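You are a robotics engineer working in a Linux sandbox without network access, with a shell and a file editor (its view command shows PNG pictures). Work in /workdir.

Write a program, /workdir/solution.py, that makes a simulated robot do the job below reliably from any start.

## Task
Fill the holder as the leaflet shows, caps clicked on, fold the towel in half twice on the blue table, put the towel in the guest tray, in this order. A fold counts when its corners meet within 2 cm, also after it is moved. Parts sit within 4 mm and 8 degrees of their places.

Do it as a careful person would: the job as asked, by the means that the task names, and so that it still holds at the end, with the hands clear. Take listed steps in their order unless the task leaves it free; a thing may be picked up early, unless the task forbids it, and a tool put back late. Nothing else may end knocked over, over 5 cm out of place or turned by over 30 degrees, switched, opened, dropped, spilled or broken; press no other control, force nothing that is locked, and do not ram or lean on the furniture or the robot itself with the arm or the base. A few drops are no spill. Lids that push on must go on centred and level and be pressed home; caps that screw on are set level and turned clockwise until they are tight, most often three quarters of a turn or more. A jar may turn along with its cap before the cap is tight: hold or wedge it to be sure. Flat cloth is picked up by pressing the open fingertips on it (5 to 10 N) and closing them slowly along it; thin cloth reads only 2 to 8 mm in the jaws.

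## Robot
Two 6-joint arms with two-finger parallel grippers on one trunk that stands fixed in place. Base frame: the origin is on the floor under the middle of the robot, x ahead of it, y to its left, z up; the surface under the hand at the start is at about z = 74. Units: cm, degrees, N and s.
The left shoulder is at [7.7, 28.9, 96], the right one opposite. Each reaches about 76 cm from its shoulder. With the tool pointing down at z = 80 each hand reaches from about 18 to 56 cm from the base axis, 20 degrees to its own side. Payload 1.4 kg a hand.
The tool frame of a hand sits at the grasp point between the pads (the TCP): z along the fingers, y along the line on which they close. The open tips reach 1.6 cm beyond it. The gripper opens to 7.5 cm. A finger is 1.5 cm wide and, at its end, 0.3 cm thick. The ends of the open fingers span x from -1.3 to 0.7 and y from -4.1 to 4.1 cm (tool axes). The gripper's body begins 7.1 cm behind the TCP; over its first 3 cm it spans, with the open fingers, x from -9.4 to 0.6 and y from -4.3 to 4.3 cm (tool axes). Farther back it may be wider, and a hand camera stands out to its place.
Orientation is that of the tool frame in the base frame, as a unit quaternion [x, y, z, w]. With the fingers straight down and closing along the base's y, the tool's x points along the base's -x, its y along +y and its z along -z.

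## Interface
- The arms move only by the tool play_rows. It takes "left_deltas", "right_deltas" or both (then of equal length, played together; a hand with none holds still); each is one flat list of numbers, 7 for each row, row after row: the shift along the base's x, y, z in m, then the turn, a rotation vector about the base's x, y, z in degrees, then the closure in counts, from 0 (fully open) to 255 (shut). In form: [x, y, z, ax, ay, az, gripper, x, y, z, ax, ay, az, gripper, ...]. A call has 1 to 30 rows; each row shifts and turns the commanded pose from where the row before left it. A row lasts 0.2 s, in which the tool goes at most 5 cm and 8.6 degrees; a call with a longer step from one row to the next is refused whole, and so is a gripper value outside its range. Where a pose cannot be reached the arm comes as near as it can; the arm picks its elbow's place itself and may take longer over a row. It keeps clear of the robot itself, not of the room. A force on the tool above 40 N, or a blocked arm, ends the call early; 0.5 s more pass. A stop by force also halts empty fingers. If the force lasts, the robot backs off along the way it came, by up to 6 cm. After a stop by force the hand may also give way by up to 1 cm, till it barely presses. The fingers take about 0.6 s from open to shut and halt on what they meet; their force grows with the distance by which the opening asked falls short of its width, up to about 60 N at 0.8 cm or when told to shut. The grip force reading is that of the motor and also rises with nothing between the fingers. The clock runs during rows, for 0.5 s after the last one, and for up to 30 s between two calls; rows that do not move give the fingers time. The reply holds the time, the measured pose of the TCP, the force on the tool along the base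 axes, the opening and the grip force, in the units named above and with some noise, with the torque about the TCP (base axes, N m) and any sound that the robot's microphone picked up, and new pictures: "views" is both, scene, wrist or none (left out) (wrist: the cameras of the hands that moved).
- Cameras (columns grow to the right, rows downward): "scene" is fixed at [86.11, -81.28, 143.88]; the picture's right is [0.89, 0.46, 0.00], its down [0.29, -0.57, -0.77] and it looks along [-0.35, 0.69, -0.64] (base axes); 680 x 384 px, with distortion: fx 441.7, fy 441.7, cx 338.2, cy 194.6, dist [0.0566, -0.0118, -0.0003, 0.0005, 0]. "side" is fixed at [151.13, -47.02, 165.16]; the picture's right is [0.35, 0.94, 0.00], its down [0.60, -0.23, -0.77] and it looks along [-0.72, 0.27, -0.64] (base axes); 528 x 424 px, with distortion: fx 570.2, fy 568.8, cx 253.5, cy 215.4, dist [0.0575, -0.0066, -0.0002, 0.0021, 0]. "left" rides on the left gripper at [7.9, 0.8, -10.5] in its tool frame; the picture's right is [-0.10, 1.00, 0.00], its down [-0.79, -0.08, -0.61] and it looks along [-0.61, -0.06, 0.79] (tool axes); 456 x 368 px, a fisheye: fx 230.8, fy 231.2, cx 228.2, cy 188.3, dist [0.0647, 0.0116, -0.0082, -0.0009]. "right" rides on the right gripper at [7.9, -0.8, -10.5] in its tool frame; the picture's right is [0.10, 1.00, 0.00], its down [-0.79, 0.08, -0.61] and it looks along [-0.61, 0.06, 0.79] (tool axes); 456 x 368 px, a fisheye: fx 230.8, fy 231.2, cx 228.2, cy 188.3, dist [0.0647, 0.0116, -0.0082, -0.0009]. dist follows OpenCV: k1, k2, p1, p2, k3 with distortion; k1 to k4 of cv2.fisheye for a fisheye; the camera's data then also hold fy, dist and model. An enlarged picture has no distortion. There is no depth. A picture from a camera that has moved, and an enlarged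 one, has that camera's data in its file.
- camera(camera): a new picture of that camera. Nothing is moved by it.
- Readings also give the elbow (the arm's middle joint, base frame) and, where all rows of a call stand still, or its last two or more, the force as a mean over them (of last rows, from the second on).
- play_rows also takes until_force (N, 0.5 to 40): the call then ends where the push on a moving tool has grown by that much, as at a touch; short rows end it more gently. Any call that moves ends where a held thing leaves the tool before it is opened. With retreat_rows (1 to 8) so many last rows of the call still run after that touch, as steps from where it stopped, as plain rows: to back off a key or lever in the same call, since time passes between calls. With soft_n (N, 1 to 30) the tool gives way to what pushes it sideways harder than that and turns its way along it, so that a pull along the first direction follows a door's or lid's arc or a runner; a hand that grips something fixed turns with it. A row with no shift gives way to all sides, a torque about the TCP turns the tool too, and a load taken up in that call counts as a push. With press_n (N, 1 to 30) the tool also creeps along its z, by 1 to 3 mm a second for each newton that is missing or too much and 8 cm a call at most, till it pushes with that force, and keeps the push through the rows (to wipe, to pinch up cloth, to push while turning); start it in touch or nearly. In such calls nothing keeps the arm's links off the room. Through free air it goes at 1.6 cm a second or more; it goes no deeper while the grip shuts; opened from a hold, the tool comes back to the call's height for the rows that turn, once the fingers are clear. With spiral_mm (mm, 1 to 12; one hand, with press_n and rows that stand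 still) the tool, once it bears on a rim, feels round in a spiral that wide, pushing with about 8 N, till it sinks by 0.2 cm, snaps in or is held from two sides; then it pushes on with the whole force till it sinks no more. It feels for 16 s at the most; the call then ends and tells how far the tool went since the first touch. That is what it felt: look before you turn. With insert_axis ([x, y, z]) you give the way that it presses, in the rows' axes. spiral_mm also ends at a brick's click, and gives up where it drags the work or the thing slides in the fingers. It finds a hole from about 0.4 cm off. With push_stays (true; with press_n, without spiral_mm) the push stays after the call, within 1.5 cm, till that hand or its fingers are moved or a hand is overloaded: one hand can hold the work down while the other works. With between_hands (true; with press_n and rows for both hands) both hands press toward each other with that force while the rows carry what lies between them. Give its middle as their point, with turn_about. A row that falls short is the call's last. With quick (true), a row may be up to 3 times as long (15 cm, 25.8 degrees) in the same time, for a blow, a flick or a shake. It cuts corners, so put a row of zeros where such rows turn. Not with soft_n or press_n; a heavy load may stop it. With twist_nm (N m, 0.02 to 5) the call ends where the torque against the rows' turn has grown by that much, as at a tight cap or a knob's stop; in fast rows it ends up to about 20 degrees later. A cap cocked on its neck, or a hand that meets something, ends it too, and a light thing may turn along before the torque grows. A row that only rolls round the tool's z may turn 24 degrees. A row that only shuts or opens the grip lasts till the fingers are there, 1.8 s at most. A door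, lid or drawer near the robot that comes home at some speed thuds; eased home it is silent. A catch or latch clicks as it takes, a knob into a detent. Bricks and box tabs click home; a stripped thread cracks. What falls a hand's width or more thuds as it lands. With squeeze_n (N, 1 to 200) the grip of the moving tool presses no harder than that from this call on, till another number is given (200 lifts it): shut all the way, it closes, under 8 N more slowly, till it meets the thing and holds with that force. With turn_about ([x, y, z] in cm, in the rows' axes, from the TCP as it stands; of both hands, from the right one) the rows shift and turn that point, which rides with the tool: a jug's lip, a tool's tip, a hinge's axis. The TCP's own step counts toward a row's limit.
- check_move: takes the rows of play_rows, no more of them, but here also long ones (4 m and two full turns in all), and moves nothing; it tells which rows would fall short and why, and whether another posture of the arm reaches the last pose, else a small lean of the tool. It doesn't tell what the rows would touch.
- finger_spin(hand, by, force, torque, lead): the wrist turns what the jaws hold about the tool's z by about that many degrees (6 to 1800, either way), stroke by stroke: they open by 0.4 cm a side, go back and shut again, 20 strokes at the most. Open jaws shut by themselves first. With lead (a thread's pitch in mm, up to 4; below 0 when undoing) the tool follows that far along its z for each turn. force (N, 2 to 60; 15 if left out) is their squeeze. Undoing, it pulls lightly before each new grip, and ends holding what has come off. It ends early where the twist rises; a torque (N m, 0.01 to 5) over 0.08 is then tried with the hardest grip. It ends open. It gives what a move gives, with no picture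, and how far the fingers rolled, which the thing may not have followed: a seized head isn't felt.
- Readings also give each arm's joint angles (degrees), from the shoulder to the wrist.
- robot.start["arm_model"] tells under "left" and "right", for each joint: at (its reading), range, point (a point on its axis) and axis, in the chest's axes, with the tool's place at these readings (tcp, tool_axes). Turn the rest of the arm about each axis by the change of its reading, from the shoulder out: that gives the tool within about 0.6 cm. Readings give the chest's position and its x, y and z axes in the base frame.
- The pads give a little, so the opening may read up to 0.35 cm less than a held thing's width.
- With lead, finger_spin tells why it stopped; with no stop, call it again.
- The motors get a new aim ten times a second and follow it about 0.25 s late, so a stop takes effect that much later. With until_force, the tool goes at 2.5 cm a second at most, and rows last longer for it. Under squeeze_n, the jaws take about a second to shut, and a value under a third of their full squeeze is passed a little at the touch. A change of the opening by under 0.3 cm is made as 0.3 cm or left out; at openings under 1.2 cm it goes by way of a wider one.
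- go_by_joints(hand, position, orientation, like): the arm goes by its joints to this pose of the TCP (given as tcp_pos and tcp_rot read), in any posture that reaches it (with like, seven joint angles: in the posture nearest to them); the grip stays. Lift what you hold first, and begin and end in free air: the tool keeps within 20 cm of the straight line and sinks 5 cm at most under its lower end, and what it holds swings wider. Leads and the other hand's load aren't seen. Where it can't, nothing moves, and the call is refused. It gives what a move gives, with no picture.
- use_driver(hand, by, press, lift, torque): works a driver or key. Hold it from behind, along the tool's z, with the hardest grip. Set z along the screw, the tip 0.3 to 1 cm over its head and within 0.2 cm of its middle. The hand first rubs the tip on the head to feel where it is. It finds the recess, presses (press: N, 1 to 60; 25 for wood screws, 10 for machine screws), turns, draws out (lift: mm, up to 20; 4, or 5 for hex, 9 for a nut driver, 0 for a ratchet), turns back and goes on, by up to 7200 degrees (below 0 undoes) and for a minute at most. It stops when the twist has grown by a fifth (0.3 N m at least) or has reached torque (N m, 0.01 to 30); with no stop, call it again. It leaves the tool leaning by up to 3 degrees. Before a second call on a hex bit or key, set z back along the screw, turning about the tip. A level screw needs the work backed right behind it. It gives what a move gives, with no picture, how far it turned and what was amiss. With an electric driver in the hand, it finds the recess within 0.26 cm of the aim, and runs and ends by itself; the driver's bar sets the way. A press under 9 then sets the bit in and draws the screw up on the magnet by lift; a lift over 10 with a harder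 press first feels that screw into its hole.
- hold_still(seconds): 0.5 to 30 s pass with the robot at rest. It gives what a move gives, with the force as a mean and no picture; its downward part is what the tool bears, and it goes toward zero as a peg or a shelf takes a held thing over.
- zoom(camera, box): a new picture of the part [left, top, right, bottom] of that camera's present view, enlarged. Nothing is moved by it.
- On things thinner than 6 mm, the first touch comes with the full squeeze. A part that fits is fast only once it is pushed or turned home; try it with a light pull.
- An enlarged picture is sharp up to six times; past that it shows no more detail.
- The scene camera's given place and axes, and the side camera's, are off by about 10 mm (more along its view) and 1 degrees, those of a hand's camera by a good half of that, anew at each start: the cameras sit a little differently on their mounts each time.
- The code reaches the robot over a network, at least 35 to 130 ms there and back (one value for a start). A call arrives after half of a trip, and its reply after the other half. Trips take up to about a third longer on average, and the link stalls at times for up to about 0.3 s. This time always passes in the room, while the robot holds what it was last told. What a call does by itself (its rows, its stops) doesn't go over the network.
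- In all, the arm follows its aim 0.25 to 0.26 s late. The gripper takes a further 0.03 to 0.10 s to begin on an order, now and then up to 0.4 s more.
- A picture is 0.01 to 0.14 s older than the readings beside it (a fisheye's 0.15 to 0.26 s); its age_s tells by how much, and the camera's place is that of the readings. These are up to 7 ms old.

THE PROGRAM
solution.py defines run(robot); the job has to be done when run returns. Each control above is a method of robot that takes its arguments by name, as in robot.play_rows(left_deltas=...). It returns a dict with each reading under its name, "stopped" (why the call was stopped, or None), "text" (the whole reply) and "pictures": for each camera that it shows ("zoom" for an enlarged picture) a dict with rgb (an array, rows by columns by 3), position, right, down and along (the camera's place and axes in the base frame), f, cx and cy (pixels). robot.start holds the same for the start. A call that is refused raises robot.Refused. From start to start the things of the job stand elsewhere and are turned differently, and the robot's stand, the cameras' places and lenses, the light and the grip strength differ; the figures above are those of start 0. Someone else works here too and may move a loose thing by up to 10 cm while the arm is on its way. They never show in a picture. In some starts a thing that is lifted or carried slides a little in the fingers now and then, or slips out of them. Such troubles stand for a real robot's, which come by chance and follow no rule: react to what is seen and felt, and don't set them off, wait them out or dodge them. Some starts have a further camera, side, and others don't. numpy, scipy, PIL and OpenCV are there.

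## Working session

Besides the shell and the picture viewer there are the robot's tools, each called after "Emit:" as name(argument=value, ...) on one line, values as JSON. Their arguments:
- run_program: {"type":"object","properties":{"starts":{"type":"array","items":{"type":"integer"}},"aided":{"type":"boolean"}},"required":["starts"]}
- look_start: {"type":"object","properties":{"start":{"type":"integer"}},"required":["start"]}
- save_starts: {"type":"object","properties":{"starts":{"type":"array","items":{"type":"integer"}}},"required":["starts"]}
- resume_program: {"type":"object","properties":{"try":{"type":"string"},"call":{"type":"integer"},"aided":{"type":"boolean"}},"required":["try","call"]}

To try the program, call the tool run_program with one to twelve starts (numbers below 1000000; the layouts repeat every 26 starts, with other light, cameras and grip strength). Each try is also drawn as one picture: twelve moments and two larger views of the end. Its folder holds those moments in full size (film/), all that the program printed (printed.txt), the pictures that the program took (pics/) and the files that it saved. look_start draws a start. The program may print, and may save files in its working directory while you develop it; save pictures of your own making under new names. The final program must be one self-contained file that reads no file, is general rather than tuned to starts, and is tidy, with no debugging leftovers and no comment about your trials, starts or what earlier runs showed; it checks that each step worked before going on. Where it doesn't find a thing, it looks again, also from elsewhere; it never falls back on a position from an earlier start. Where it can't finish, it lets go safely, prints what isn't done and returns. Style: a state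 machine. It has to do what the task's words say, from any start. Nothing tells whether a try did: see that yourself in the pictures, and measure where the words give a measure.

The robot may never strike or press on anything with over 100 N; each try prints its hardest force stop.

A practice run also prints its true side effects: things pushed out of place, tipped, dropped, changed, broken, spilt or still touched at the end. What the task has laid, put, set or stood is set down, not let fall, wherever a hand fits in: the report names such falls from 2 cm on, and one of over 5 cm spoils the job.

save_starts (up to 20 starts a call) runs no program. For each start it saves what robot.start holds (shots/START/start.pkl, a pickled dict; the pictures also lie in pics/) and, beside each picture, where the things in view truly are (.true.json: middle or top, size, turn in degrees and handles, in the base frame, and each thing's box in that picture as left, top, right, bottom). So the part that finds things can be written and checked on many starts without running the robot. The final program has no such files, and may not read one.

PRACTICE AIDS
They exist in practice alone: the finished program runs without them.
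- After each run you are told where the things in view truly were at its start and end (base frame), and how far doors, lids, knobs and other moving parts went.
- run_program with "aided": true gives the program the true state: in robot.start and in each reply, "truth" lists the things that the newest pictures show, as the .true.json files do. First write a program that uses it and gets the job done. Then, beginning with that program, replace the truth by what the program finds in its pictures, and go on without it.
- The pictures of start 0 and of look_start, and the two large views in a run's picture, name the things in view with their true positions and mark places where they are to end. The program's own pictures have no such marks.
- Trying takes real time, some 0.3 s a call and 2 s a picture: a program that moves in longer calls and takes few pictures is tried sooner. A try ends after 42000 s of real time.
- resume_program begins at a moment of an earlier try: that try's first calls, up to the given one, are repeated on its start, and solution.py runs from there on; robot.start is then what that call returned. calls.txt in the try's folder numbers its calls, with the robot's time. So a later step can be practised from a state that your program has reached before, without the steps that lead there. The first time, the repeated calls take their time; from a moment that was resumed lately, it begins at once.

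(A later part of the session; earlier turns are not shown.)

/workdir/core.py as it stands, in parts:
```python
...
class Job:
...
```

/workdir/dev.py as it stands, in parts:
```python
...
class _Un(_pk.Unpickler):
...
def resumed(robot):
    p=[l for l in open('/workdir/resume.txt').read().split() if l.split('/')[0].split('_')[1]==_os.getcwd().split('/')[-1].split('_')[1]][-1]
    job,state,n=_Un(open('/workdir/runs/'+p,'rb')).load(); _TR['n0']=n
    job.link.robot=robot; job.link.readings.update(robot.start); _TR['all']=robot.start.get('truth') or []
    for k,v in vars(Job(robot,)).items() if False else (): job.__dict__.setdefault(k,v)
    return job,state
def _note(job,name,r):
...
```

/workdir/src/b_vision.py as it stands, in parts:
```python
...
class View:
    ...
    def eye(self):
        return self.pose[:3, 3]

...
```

View /workdir/v/a.png

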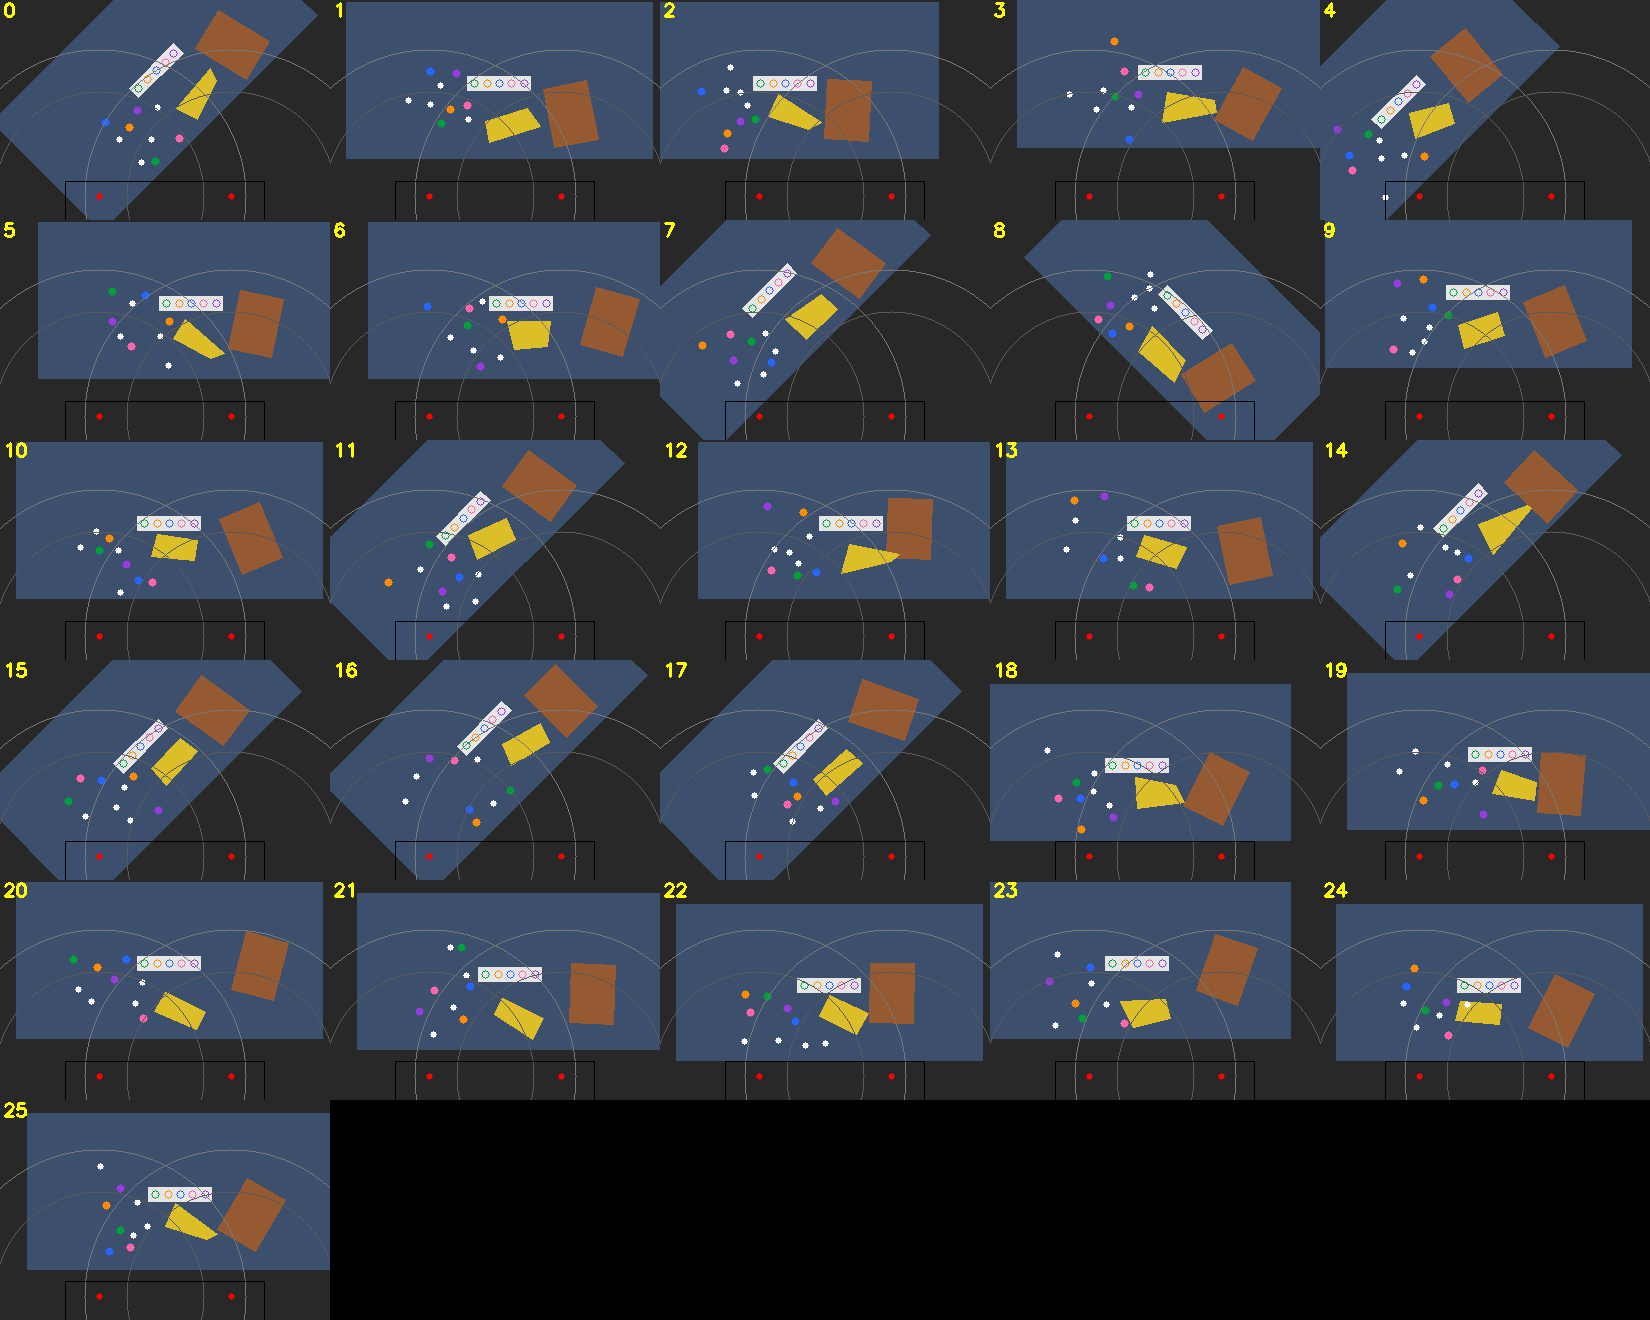

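```bash
cd /workdir
python - <<'EOF'
s=open('/workdir/dev.py').read()
s=s.replace("    job,state,n=_Un(open('/workdir/runs/'+p,'rb')).load(); _TR['n0']=n\n","    p,_,at=p.partition(':'); job,state,n=_Un(open('/workdir/runs/'+p,'rb')).load(); _TR['n0']=int(at or n)\n")
s=s.replace("    for k,v in vars(Job(robot,)).items() if False else (): job.__dict__.setdefault(k,v)\n",
"""    fresh=Job(robot)
    for old,new in ((job,fresh),(job.scene,fresh.scene),(job.left,fresh.left),(job.right,fresh.right)):
        for k,v in vars(new).items(): old.__dict__.setdefault(k,v)
    for a in job.arms if at else (): a.command,a.closure,a.lag,a.drift=a.read_pose,255*(1-min(a.gap,7.5)/7.5),np.zeros(6),np.eye(4)
""")
open('/workdir/dev.py','w').write(s)
EOF
./lg 029 170 | tail -32; ./lg 030 170 | head -30
```

```text
held True
279 t466 pinch>line 5  r [38.34  7.77 76.43] F[0.2 0.8 0.6] gap 3.48/0.1 
280 t467 pinch>grip 3 P6 r [38.32  7.79 76.25] F[-0.7 -0.5  3.5] gap 3.48/0.0 
281 t476 pinch 8 P6 r [38.86  8.5  76.18] F[-1.2 -1.1  6. ] gap 0.3/59.8 
282 t477 pinch 2  r [38.86  8.5  76.18] F[-1.8 -1.1  6.5] gap 0.3/60.0 
held True
== held call 282 real 223
283 t482 both>glide 25  l [ 51.06  23.26 109.55] F[-0.9  0.3 -1.8] gap 0.36/53.0 r [ 50.6   -6.7  106.41] F[-0.8  1.4 -0.2] gap 0.27/60.2 
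  # hang [[49.5, 24.0, 107.1], [51.3, -8.5, 103.4], [53.0, -7.3, 82.8], [56.5, 29.9, 90.3]] open 0.24 top 109.8 d [32.8, 20.7, 38.1, 19.1, 39.8, 40.9]
286 t483 both>glide 1  l [ 51.12  23.55 109.4 ] F[0.2 0.3 0.3] gap 0.36/53.3 r [ 50.63  -7.2  106.44] F[0.  0.6 0.3] gap 0.27/59.7 
span 31.14970901651199 31.240858013932968
  #  [[49.5, 24.1, 106.9], [51.3, -9.0, 103.4], [52.8, -7.5, 82.8], [56.5, 29.7, 90.1]] open 0.24 top 109.6 d [33.3, 20.7, 38.1, 19.0, 39.9, 41.3]
287 t484 both>glide 1  l [ 51.15  24.39 109.27] F[-0.1  0.7 -0.6] gap 0.36/53.1 r [ 50.69  -8.03 106.39] F[1.5 1.6 0.3] gap 0.27/60.1 
span 32.64970901651199 32.883460578609046
  #  [[49.5, 24.9, 106.8], [51.4, -9.7, 103.2], [52.7, -7.5, 82.7], [56.4, 30.2, 89.8]] open 0.22 top 109.4 d [34.8, 20.7, 38.5, 19.1, 40.5, 42.4]
288 t485 both>glide 1  l [ 51.13  24.88 109.28] F[-1.2 -0.8 -0.2] gap 0.36/53.1 r [ 50.73  -8.44 106.6 ] F[1.3 2.3 0.6] gap 0.3/60.2 
span 34.14970901651199 33.71900143729003
  #  [[49.5, 25.4, 106.8], [51.4, -10.0, 103.4], [52.4, -7.6, 82.9], [56.4, 30.2, 89.7]] open 0.19 top 109.4 d [35.6, 20.7, 38.6, 19.1, 40.8, 42.8]
289 t486 both>glide 1  l [ 51.02  25.18 109.35] F[-0.6 -2.  -0.3] gap 0.36/53.7 r [ 50.72  -8.65 106.72] F[1.7 3.1 1.6] gap 0.3/60.2 
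span 35.64970901651199 34.14997752939748
  #  [[49.4, 25.6, 106.8], [51.5, -10.1, 103.4], [52.5, -7.6, 83.0], [56.4, 30.0, 89.6]] open 0.18 top 109.5 d [35.9, 20.6, 38.4, 19.1, 41.0, 42.7]
290 t486 both>glide 1  l [ 50.97  25.38 109.26] F[ 0.7 -3.1 -0.4] gap 0.36/53.3 r [ 50.82  -8.83 106.89] F[0.8 2.5 0.8] gap 0.3/59.9 
span 37.14970901651199 34.447088252945036
  #  [[49.3, 25.7, 106.7], [51.6, -10.2, 103.6], [52.6, -7.9, 83.3], [56.3, 29.8, 89.4]] open 0.17 top 109.4 d [36.1, 20.5, 38.4, 19.1, 41.1, 42.7]
  # taut [[49.3, 25.7, 106.7], [51.6, -10.2, 103.6], [52.8, -7.9, 83.3], [56.3, 29.7, 89.4]] open 0.17 top 109.4 d [36.1, 20.5, 38.3, 19.1, 41.1, 42.6]
292 t488 both>glide 3  l [ 54.03  24.78 104.62] F[-0.4 -0.7 -1.1] gap 0.36/53.0 r [ 53.6   -8.25 101.88] F[-2.2 -0.5 -0.9] gap 0.3/59.9 
293 t492 both>glide 17  l [32.13 24.45 76.94] F[-0.8 -0.6  0.4] gap 0.36/52.8 r [32.47 -8.09 76.03] F[ 2.  -1.3  9.2] gap 0.27/59.9 
  # down [[29.8, 25.3, 75.7], [31.7, -10.6, 74.6], [51.2, -10.4, 74.3], [54.2, 29.0, 74.3]] open 0.86 top 76.5 d [36.0, 19.5, 39.5, 24.7, 41.6, 45.5]
295 t493 opn 2  l [31.98 24.43 76.88] F[ 0.1 -0.2  0.2] gap 2.97/0.0 r [32.31 -8.11 75.92] F[1.4 0.1 8. ] gap 2.91/0.0 
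  # free [[29.1, 27.5, 74.6], [30.0, -11.4, 74.4], [50.9, -10.7, 74.3], [54.4, 28.7, 74.3]] open 0.9 top 76.2 d [38.9, 20.9, 39.6, 25.3, 44.0, 46.9]
  # c area 920 [[29.1, 27.5, 74.6], [30.0, -11.4, 74.4], [50.9, -10.7, 74.3], [54.4, 28.7, 74.3]] open 0.9 top 76.2 d [38.9, 20.9, 39.6, 25.3, 44.0, 46.9]
== flat call 305 real 313
308 t519 pinch>line 4  r [31.76 -8.64 76.17] F[ 0.  -0.4  0.7] gap 3.51/0.0 
309 t520 pinch>grip 3 P6 r [31.79 -8.63 75.99] F[-0.7 -0.3  4.3] gap 3.51/0.1 
310 t523 pinch 8 P6 r [32.01 -8.21 75.96] F[-1.2 -0.1  6.3] gap 0.39/41.0 
311 t524 pinch 2  r [32.01 -8.21 75.96] F[0.3 0.4 6. ] gap 0.39/40.6 
held True
314 t530 pinch>line 3  l [31.29 25.21 75.93] F[-0.6 -0.1  1.8] gap 3.51/0.0 
315 t531 pinch>grip 3 P6 l [31.3  25.18 75.81] F[-0.6  0.7  5. ] gap 3.51/0.1 
316 t534 pinch 8 P6 l [31.37 24.62 75.81] F[ 0.  -1.5  6.8] gap 0.42/60.0 
317 t536 pinch 2  l [31.37 24.61 75.8 ] F[-0.8 -1.5  6.6] gap 0.42/60.0 
held True
== held call 317 real 288
318 t539 both>glide 16  l [ 29.64  21.22 102.2 ] F[ 1.9 -0.1 -0.6] gap 0.39/60.5 r [ 30.12  -8.88 101.77] F[ 0.4  1.6 -0.2] gap 0.39/40.4 
  # hang [[27.2, 21.9, 99.9], [29.7, -11.0, 99.0], [32.5, -12.8, 81.2], [32.3, 26.2, 82.7]] open 0.32 top 102.2 d [33.0, 18.1, 39.0, 18.4, 39.8, 40.7]
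321 t543 both>glide 13  l [49.79 21.55 85.89] F[-3.1  0.2  0.9] gap 0.39/60.0 r [49.86 -9.02 85.09] F[-1.3 -0.3  0.1] gap 0.39/40.6 
  # half [[47.2, 21.7, 83.6], [49.3, -10.9, 82.4], [42.0, -13.0, 74.6], [41.8, 26.7, 74.6]] open 0.51 top 86.0 d [32.7, 10.9, 39.7, 11.6, 36.2, 39.1]
323 t544 both>glide 5  l [44.84 21.51 78.5 ] F[1.  0.2 0.5] gap 0.39/60.3 r [44.98 -9.29 77.75] F[ 0.9 -0.2  0. ] gap 0.39/40.6 
  # near [[42.3, 21.9, 76.2], [44.4, -11.5, 75.1], [42.0, -13.0, 74.6], [41.8, 26.7, 74.6]] open 0.51 top 78.5 d [33.5, 2.9, 39.7, 5.1, 34.9, 38.3]
327 t547 both>glide 6  l [43.55 22.2  76.37] F[-1.2 -0.2  3.6] gap 0.39/59.6 r [44.31 -7.97 76.46] F[-0.5 -0.1  6.1] gap 0.39/41.2 
  # down [[41.1, 22.6, 74.8], [43.8, -10.5, 74.8], [41.6, -12.7, 74.5], [41.8, 26.7, 74.5]] open 0.51 top 76.5 d [33.2, 3.1, 39.4, 4.2, 35.3, 37.3]
329 t549 opn 5  l [43.66 22.51 76.34] F[-0.5  0.2  3.4] gap 3.51/0.1 r [44.51 -7.96 76.74] F[-0.2 -0.9  0.9] gap 3.51/0.1 
  # free [[40.8, 24.0, 75.6], [42.1, -13.1, 75.0], [41.2, -12.9, 74.4], [41.6, 26.3, 74.5]] open 0.52 top 75.8 d [37.1, 1.1, 39.2, 2.7, 36.9, 39.4]
  # c area 526 [[40.8, 24.0, 75.6], [42.1, -13.1, 75.0], [41.2, -12.9, 74.4], [41.6, 26.3, 74.5]] open 0.52 top 75.8 d [37.1, 1.1, 39.2, 2.7, 36.9, 39.4]
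== fold1 call 340 real 386
```

```bash
cd /workdir && ls && wc -l src/*.py dev.py xh.py x1.py && cat xh.py
```

```text
__pycache__
base.py
build.py
cal1.py
cal2.py
cal_obs.pkl
colstat.py
core.py
dev.py
e1.py
ed.py
f1.py
f2.py
go1
hdr.py
lay.py
lg
map.py
mock.py
mont.py
p1.py
p2.py
p3.py
p4.py
p5.py
p6.py
pics
q1.py
q2.py
q3.py
resume.txt
rp.py
runs
s1.py
s10.py
s11.py
s12.py
s13.py
s14.py
s15.py
s16.py
s17.py
s18.py
s19.py
s2.py
s20.py
s21.py
s22.py
s23.py
s24.py
s3.py
s4.py
s5.py
s6.py
s7.py
s8.py
s9.py
see.py
sh1
shots
solution.py
src
src_016
start0
t1.py
t2.py
tb.py
tb2.py
tb3.py
tw.py
v
variants.txt
vw.py
x1.py
x_transfer.py
xh.py
   196 src/a_geometry.py
   418 src/b_vision.py
   171 src/c_calibration.py
   436 src/d_scene.py
   295 src/e_arm.py
   315 src/f_holder.py
    89 src/g_towel.py
   124 src/h_job.py
    75 dev.py
   170 xh.py
    17 x1.py
  2306 total
# experiment helpers
def TC(): return np.array(truth('towel')[0]['own_corners'])
def tell(tag):
    t=truth('towel')[0]; c=TC(); L('  #',tag,c.tolist(),'open',t['lies_open'],'top',t['top_z'],'d',[round(norm(c[i]-c[j]),1) for i,j in((0,1),(1,2),(2,3),(3,0),(0,2),(1,3))])
_N=[0]
def shot(job,tag,c=None,r=28,cams=('side',)):
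    for cam in cams:
        if cam not in job.scene.calibration.shots: cam='scene'
        p=_FIX.setdefault(cam,None) or job.link.call('camera',camera=cam)['pictures'][cam]; _FIX[cam]=p
        v=View(p); cc=np.array(truth('towel')[0]['centre']) if c is None else np.array(c,float); px=v.project(cc); s=r*v.scale(cc)
        box=np.clip(np.r_[px-s,px+s],0,np.r_[v.size,v.size]); z=job.link.call('zoom',camera=cam,box=[int(b) for b in box])['pictures']['zoom']
        im=z['rgb'].copy(); vz=View(z)
        for j,uv in enumerate(vz.project(TC())): cv2.putText(im,str(j),tuple(int(x) for x in uv+[-4,4]),0,.5,(255,0,0),2)
        cv2.imwrite('o%02d_%s_%s.png'%(_N[0],tag,cam[:2]),im[...,::-1])
    _N[0]+=1; tell(tag)
_FIX={}
def dump(o,f):
    _sys.modules[__name__]=m=_ty.ModuleType(__name__); m.__dict__.update(globals()); _pk.dump(o,open(f,'wb'))
def mark(job,name):
    L('==',name,'call',ncall(),'real %.0f'%(_tm.time()-_T0)); _snap(job,name)
def route(arm,pts,heading=None,tilt=15,leeway=60):
    pts=np.array(pts,float); h=arm.heading_to(pts) if heading is None else heading
    st,c=postures(arm,pts,h,tilt,leeway); L('    path',arm.hand,np.c_[pts,st,c].round(1).tolist())
    return np.c_[pts,st]
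def survey_towel(job,tag,arms=None):
    c=at_height(truth('towel')[0]['centre'],TABLE_Z); views=[]
    for arm in arms or job.arms:
        arm.other.park(); arm.rise()
        v=look_at(arm,c,(30,35),0.0,2.0)
        if v: views.append(v)
    f=Footprint(job.scene,views,c); dump((job.scene,views,TC()),'fp_%s.pkl'%tag); tell(tag+' area %.0f'%f.area)
    cv2.imwrite('m_%s.png'%tag,(f.mask*255).astype(np.uint8)[::-1,::-1])
    return f
def lin(a,b,n=4): return np.linspace(np.array(a,float),np.array(b,float),n+1)[1:]
def hang_lay(job,arm,start,end):
    p=nip_of(arm.pose); top=at_height(start,TABLE_Z+45)
    glide({arm:route(arm,np.r_[lin(p,at_height(p,TABLE_Z+45),5),lin(at_height(p,TABLE_Z+45),top,2)])},4)
    shot(job,'hang',top-20*UP)
    glide({arm:route(arm,lin(top,at_height(end,TABLE_Z+1.5),6))},3)
    arm.grip(3); arm.rise(); shot(job,'laid')
def inward(f,tip,d=2.8):
    tip=at_height(tip,CLOTH_Z); return tip+d*unit(f.points[norm(f.points-tip)<5].mean(0)-tip)
def both(job,centres,yaw,span,heading,tilt=15,speed=3,**k):
    centres=np.array(centres,float); h=np.multiply.outer(np.broadcast_to(span,len(centres))/2,level(yaw+90))
    glide({a:route(a,centres+s*h,heading,tilt) for a,s in zip(job.arms,(1,-1))},speed,**k)
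def span(job): return norm(nip_of(job.left.pose)-nip_of(job.right.pose))
def opn(job,o=3,rows=2,arms=None):
    job.link.play({a:np.c_[np.zeros((rows,6)),np.linspace(a.closure,255*(1-o/7.5),rows+1)[1:]] for a in arms or job.arms})
def variant():
    v=open('/workdir/variants.txt').read().split('\n'); open('/workdir/variants.txt','w').write('\n'.join(v[1:])); L('variant',v[0]); return eval(v[0])
def lead(arm,poses,speed=3):
    keys=np.concatenate([[arm.command],arm.linkage.tool(arm.aim_for(np.array(poses)))])
    rows=np.concatenate([arm.rows(between(a,b,np.linspace(0,1,1+max(1,int(np.ceil(arm.row_count(np.array([a,b]),speed)/1.32)))))) for a,b in zip(keys[:-1],keys[1:])])
    arm.play(rows)
def leaned(p,h,t,lean): return shift(p)@turn(2,h)@turn(0,lean)@nip_pose(np.zeros(3),0,t)
def scoop(arm,edge,way,lean,op,depth,press=0.15):
    """edge: point on the cloth's edge; way: azimuth of the slide; lower fingertip runs on the table"""
    best=None
    for s in (1,-1):
        R=tool_pose(np.zeros(3),way,lean,90*s); low=np.array([0,-np.sign(R[2,1])*(op/2+0.3),1.6])
        P=lambda p,R=R,low=low:shift(p)@R@shift(-low)
        sl=arm.reach(P(at_height(edge,74)))[1]
        if best is None or sl>best[0]: best=(sl,P,low,R)
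    sl,P,low,R=best; L('slack',sl); d=level(way); e=at_height(edge,74)
    arm.travel(arm.lifted(P(e-2*d),op),op); arm.approach(P(e-2*d+1.0*UP)); arm.look()
    arm.line(P(e-1.5*d-press*UP),0.5); arm.line(P(e+depth*d-press*UP),0.6); arm.look()
    return P(e+depth*d),low
def zoomin(job,arm,c,r):
    v=arm.look(); px=v.project(c); s=r*v.scale(c); box=np.clip(np.r_[px-s,px+s],0,np.r_[v.size,v.size])
    job.link.call('zoom',camera=arm.hand,box=[int(b) for b in box])
def slide(arm,p,d,stance,press=2):
    pose=nip_pose(at_height(p,74.8),*stance)
    arm.travel(arm.lifted(pose,0),0); arm.approach(raised(pose,1.5)); arm.line(raised(pose,0.0),0.7)
    P=dict(press_n=press,insert_axis=[0,0,-1]); a=nip_of(arm.pose)
    arm.grip(0,2,**P); n=int(norm(d)/0.3)+1
    arm.play(np.c_[np.tile(np.r_[d[:2]/n/100,0,0,0,0],(n,1)),np.full(n,255)],**P); L('slid',nip_of(arm.pose)-a,d); arm.rise()
def sweep(paths,speed=3.0,**options):
    count=len(next(iter(paths.values()))); ways={}
    for arm,poses in paths.items():
        ways[arm]=np.concatenate([[arm.command],arm.linkage.tool(arm.aim_for(np.array(poses)))])@shift(NIP)
        L('    slack',arm.hand,arm.reach(np.array(poses))[1].round(0))
    steps=np.array([difference(k[:-1],k[1:]) for k in ways.values()])
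    time=np.r_[0,np.cumsum(np.maximum(norm(steps[...,:3])/speed,norm(steps[...,3:])/7).max(0)+1e-6)]
    moments=np.interp(eased(int(np.ceil(1.32*time[-1])))*time[-1],time,np.arange(count+1)); legs=np.minimum(moments.astype(int),count-1)
    rows={arm:arm.rows(np.array([between(k[l],k[l+1],[m-l])[0] for l,m in zip(legs,moments)])@shift(-NIP)) for arm,k in ways.items()}
    return next(iter(paths)).link.play(rows,**options)
def jaw(p,way,lean,roll,op):
    """pose with the inner face of the lower fingertip at p (op=0: the nip)"""
    R=tool_pose(np.zeros(3),way,lean,roll); return shift(p)@R@shift(-np.array([0,-np.sign(R[2,1])*op/2,1.6]))
def slip_in(job,arm,edge,way,lean,roll,op,depth,press=0.15):
    d=level(way); e=at_height(edge,74.3-press); P=lambda p,o=op:jaw(p,way,lean,roll,o)
    arm.travel(arm.lifted(P(e-2*d),op),op); arm.approach(P(e-2*d+1.0*UP)); arm.look()
    arm.line(P(e-1.5*d),0.5); arm.line(P(e+depth*d),0.6); arm.look(); tell('in')
    n=5; poses=np.array([P(e+depth*d+0.35*UP*k/n,op*(1-k/n)) for k in range(1,n+1)])
    rows=arm.rows(np.concatenate([[arm.command],arm.linkage.tool(arm.aim_for(poses))])); rows[:,6]=np.linspace(arm.closure,255,n+1)[1:]
    arm.link.play({arm:rows},squeeze_n=200); arm.link.play({arm:np.c_[np.zeros((2,6)),[255,255]]}); arm.look(); tell('shut')
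def slip_out(job,arm,way,lean,roll,op,back):
    p=nip_of(arm.pose); d=level(way)
    arm.line(jaw(p,way,lean,roll,op),0.3,opening=op); tell('open')
    arm.line(jaw(p-back*d+0.3*UP,way,lean,roll,op),0.8); tell('out'); arm.rise()
def flip_poses(p,q,way,lean,lean2,roll,n,apex,count=12):
    R0=tool_pose(np.zeros(3),way,lean,roll); s=np.sign(np.cross(n,UP)@(q-p))
    R1=tool_pose(np.zeros(3),2*azimuth(n)-way,lean2,-roll)
    rest=difference(np.eye(4),inverse(twist(np.r_[0,0,0,180*s*n])@R0)@R1); out=[]
    for t in np.arange(1,count+1)/count:
        x=p+(q-p)*(1-np.cos(np.pi*t))/2+apex*np.sin(np.pi*t)*UP
        out.append(shift(x)@twist(np.r_[0,0,0,180*s*t*n])@R0@twist(rest*t)@shift(-NIP*(0,1,1)))
    return out
def tell4(tag,way):
    c=TC(); d=level(way); w=level(way+90); m=c.mean(0)
    L('  ##',tag,'along',((c-m)@d).round(1),'across',((c-m)@w).round(1),'z',c[:,2],'spread %.1f'%max(norm((a-b)[:2]) for a in c for b in c))
def lay_poses(goal,way,roll,length,lean,drag=5):
    """hand ends at goal, pointing along way; cloth trails beyond it"""
    d=np.array([-2,0,1,2.5,5,9,13,16,length-1.5]); back=np.maximum(d,0); back=back+drag*(1-np.exp(-back/2.5)); back=back[-1]-back
    return [jaw(at_height(goal,goal[2]+(d[-1]-x))+b*level(way),way,25+(lean-25)*np.clip(x/16,0,1),roll,0) for x,b in zip(d,back)]
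def bear(arm,pose,point,F):
    a=arm.aim_for(pose); return arm.linkage.tool(a+F*arm.linkage.strain(a,carry(arm.linkage.tool(a)@inverse(pose),point),-UP))
def go(arm,reads,speed,closure=None,**k):
    keys=[arm.command]+list(reads)
    P=np.concatenate([[keys[0]]]+[between(a,b,np.linspace(0,1,1+max(1,int(np.ceil(arm.row_count(np.array([a,b]),speed)/1.32)))))[1:] for a,b in zip(keys[:-1],keys[1:])])
    rows=arm.rows(P)
    if closure is not None: rows[:,6]=np.linspace(arm.closure,255*(1-closure/7.5),len(rows)+1)[1:]
    return arm.link.play({arm:rows},**k)
def zoomtip(job,arm,tag,r=6):
    z=job.link.call('zoom',camera=arm.hand,box=[128,90,328,240])['pictures']['zoom']
    cv2.imwrite('z%02d_%s.png'%(_N[0],tag),z['rgb'][...,::-1]); _N[0]+=1
def strip():
    """end middles, along unit (from end 1-2 to end 0-3), across unit (toward the spine)"""
    c=TC(); a,b=(c[1]+c[2])/2,(c[0]+c[3])/2; e=unit((b-a)*(1,1,0)); n=np.cross(e,UP); n=n*np.sign(n@(np.array(truth('towel')[0]['centre'])-a))
    return a,b,e,n
def rel(tag,e,n,o):
    c=TC()-o; L('  ##',tag,'along',(c@e).round(1),'across',(c@n).round(1),'z',TC()[:,2],'spread %.1f'%max(norm((a-b)[:2]) for a in c for b in c))
def pinch_at(arm,p,h,t,op,press,z=75.2,drift=(0,0,0),rows=10):
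    pose=nip_pose(at_height(p,z),h,t)
    arm.travel(arm.lifted(pose,op),op); arm.approach(raised(pose,1.5)); arm.line(raised(pose,-0.1),0.7)
    P=dict(press_n=press,insert_axis=[0,0,-1]); arm.grip(op,3,squeeze_n=200,**P)
    arm.link.play({arm:np.c_[np.tile(np.r_[np.array(drift)/100/rows,0,0,0],(rows,1)),np.linspace(arm.closure,255,rows+1)[1:]]},**P)
    arm.link.play({arm:np.c_[np.zeros((2,6)),[255,255]]}); L('   gap',arm.gap,'nip',nip_of(arm.pose)-p)
def tipped(p,h,t,lean,side,op):
    """inner face of the fingertip on `side` (+1: left of heading) at p; that finger is lower by lean"""
    return shift(p)@turn(2,h)@turn(0,-side*lean)@shift([0,-side*op/2,0])@nip_pose(np.zeros(3),0,t)
def edge_pinch(job,arm,edge,out,h,t,op,leans,press,clear=1.2,rows=10,see=False):
    side=np.sign(level(h+90)@out); p=at_height(edge+clear*out,74.0)
    P=lambda k:tipped(p-out*(op-0.8)*k,h,t,leans[0]+(leans[1]-leans[0])*k,side,op-(op-0.8)*k)
    if arm.pose[2,3]>81: arm.travel(arm.lifted(P(0),op),op)
    else: arm.line(raised(P(0),3),opening=op)
    arm.approach(raised(P(0),1.5)); arm.line(P(0),0.7)
    F=dict(press_n=press,insert_axis=[0,0,-1]); arm.grip(op,3,squeeze_n=200,**F)
    if see: zoomtip(job,arm,'set')
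    R=arm.rows(np.array([P(k) for k in np.linspace(0,1,rows+1)])); R[:,2]=0; R[:,6]=np.linspace(arm.closure,255*(1-0.8/7.5),rows+1)[1:]
    arm.link.play({arm:R},**F); arm.link.play({arm:np.c_[np.zeros((2,6)),[255,255]]}); L('   gap',arm.gap,'nip',nip_of(arm.pose)-edge)
    if see: zoomtip(job,arm,'shut')
    return side
def fold2(job,arm,op=5,leans=(14,22),press=6,mid=6.5,lean2=5,tilts=(15,35)):
    a,b,e,n=strip(); o=a.copy(); h=azimuth(n)
    side=edge_pinch(job,arm,b+mid*n,e,h,tilts[0],op,leans,press)
    a,_,_,_=strip(); p=nip_of(arm.pose); hem=op-1.2; q=at_height(a+hem*e+mid*n,76.6); R=norm((p-q)[:2])/2
    t=np.linspace(0,np.pi,11)[1:]; pts=p+np.outer((1-np.cos(t))/2,q-p)+np.outer(np.sin(t),UP)*0.8*R
    sweep({arm:np.array([tipped(x,h,tl,ln,side,0) for x,tl,ln in zip(pts,np.linspace(*tilts,10),np.linspace(leans[1],lean2,10))])},2.5)
    arm.grip(3,5); arm.line(raised(arm.pose,4),1); arm.rise(); rel('folded',e,n,o)
    return e,n
def rel4(tag,e,n): rel(tag,e,n,TC().mean(0))
def tilt_for(arm,p,h,lean,side,op=0,want=10):
    ts=np.arange(-20,66,5.); s=arm.reach(np.array([tipped(p,h,t,lean,side,op) for t in ts]))[1]
    t=ts[np.argmin(abs(ts-want)/20+12/np.clip(s,0.1,20))]; return t
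def auto(arm,p,h,lean,side,want=10): return tipped(p,h,tilt_for(arm,p,h,lean,side,0,want),lean,side,0)
def errs(tag,e,n):
    c=TC(); d=np.array([c[0]-c[3],c[1]-c[2]]); L('  ##',tag,'L',np.array([d[0]@e,d[0]@n]).round(1),'R',np.array([d[1]@e,d[1]@n]).round(1),'B',c[3,:2],c[2,:2],'z',c[:,2]); return d*(1,1,0)
def still(arms,closure,rows,drift=None,**k):
    return arms[0].link.play({a:np.c_[np.tile(np.r_[(0*UP if drift is None else drift[i])/100/rows,0,0,0],(rows,1)),np.linspace(a.closure,255*(1-closure/7.5),rows+1)[1:]] for i,a in enumerate(arms)},**k)
```

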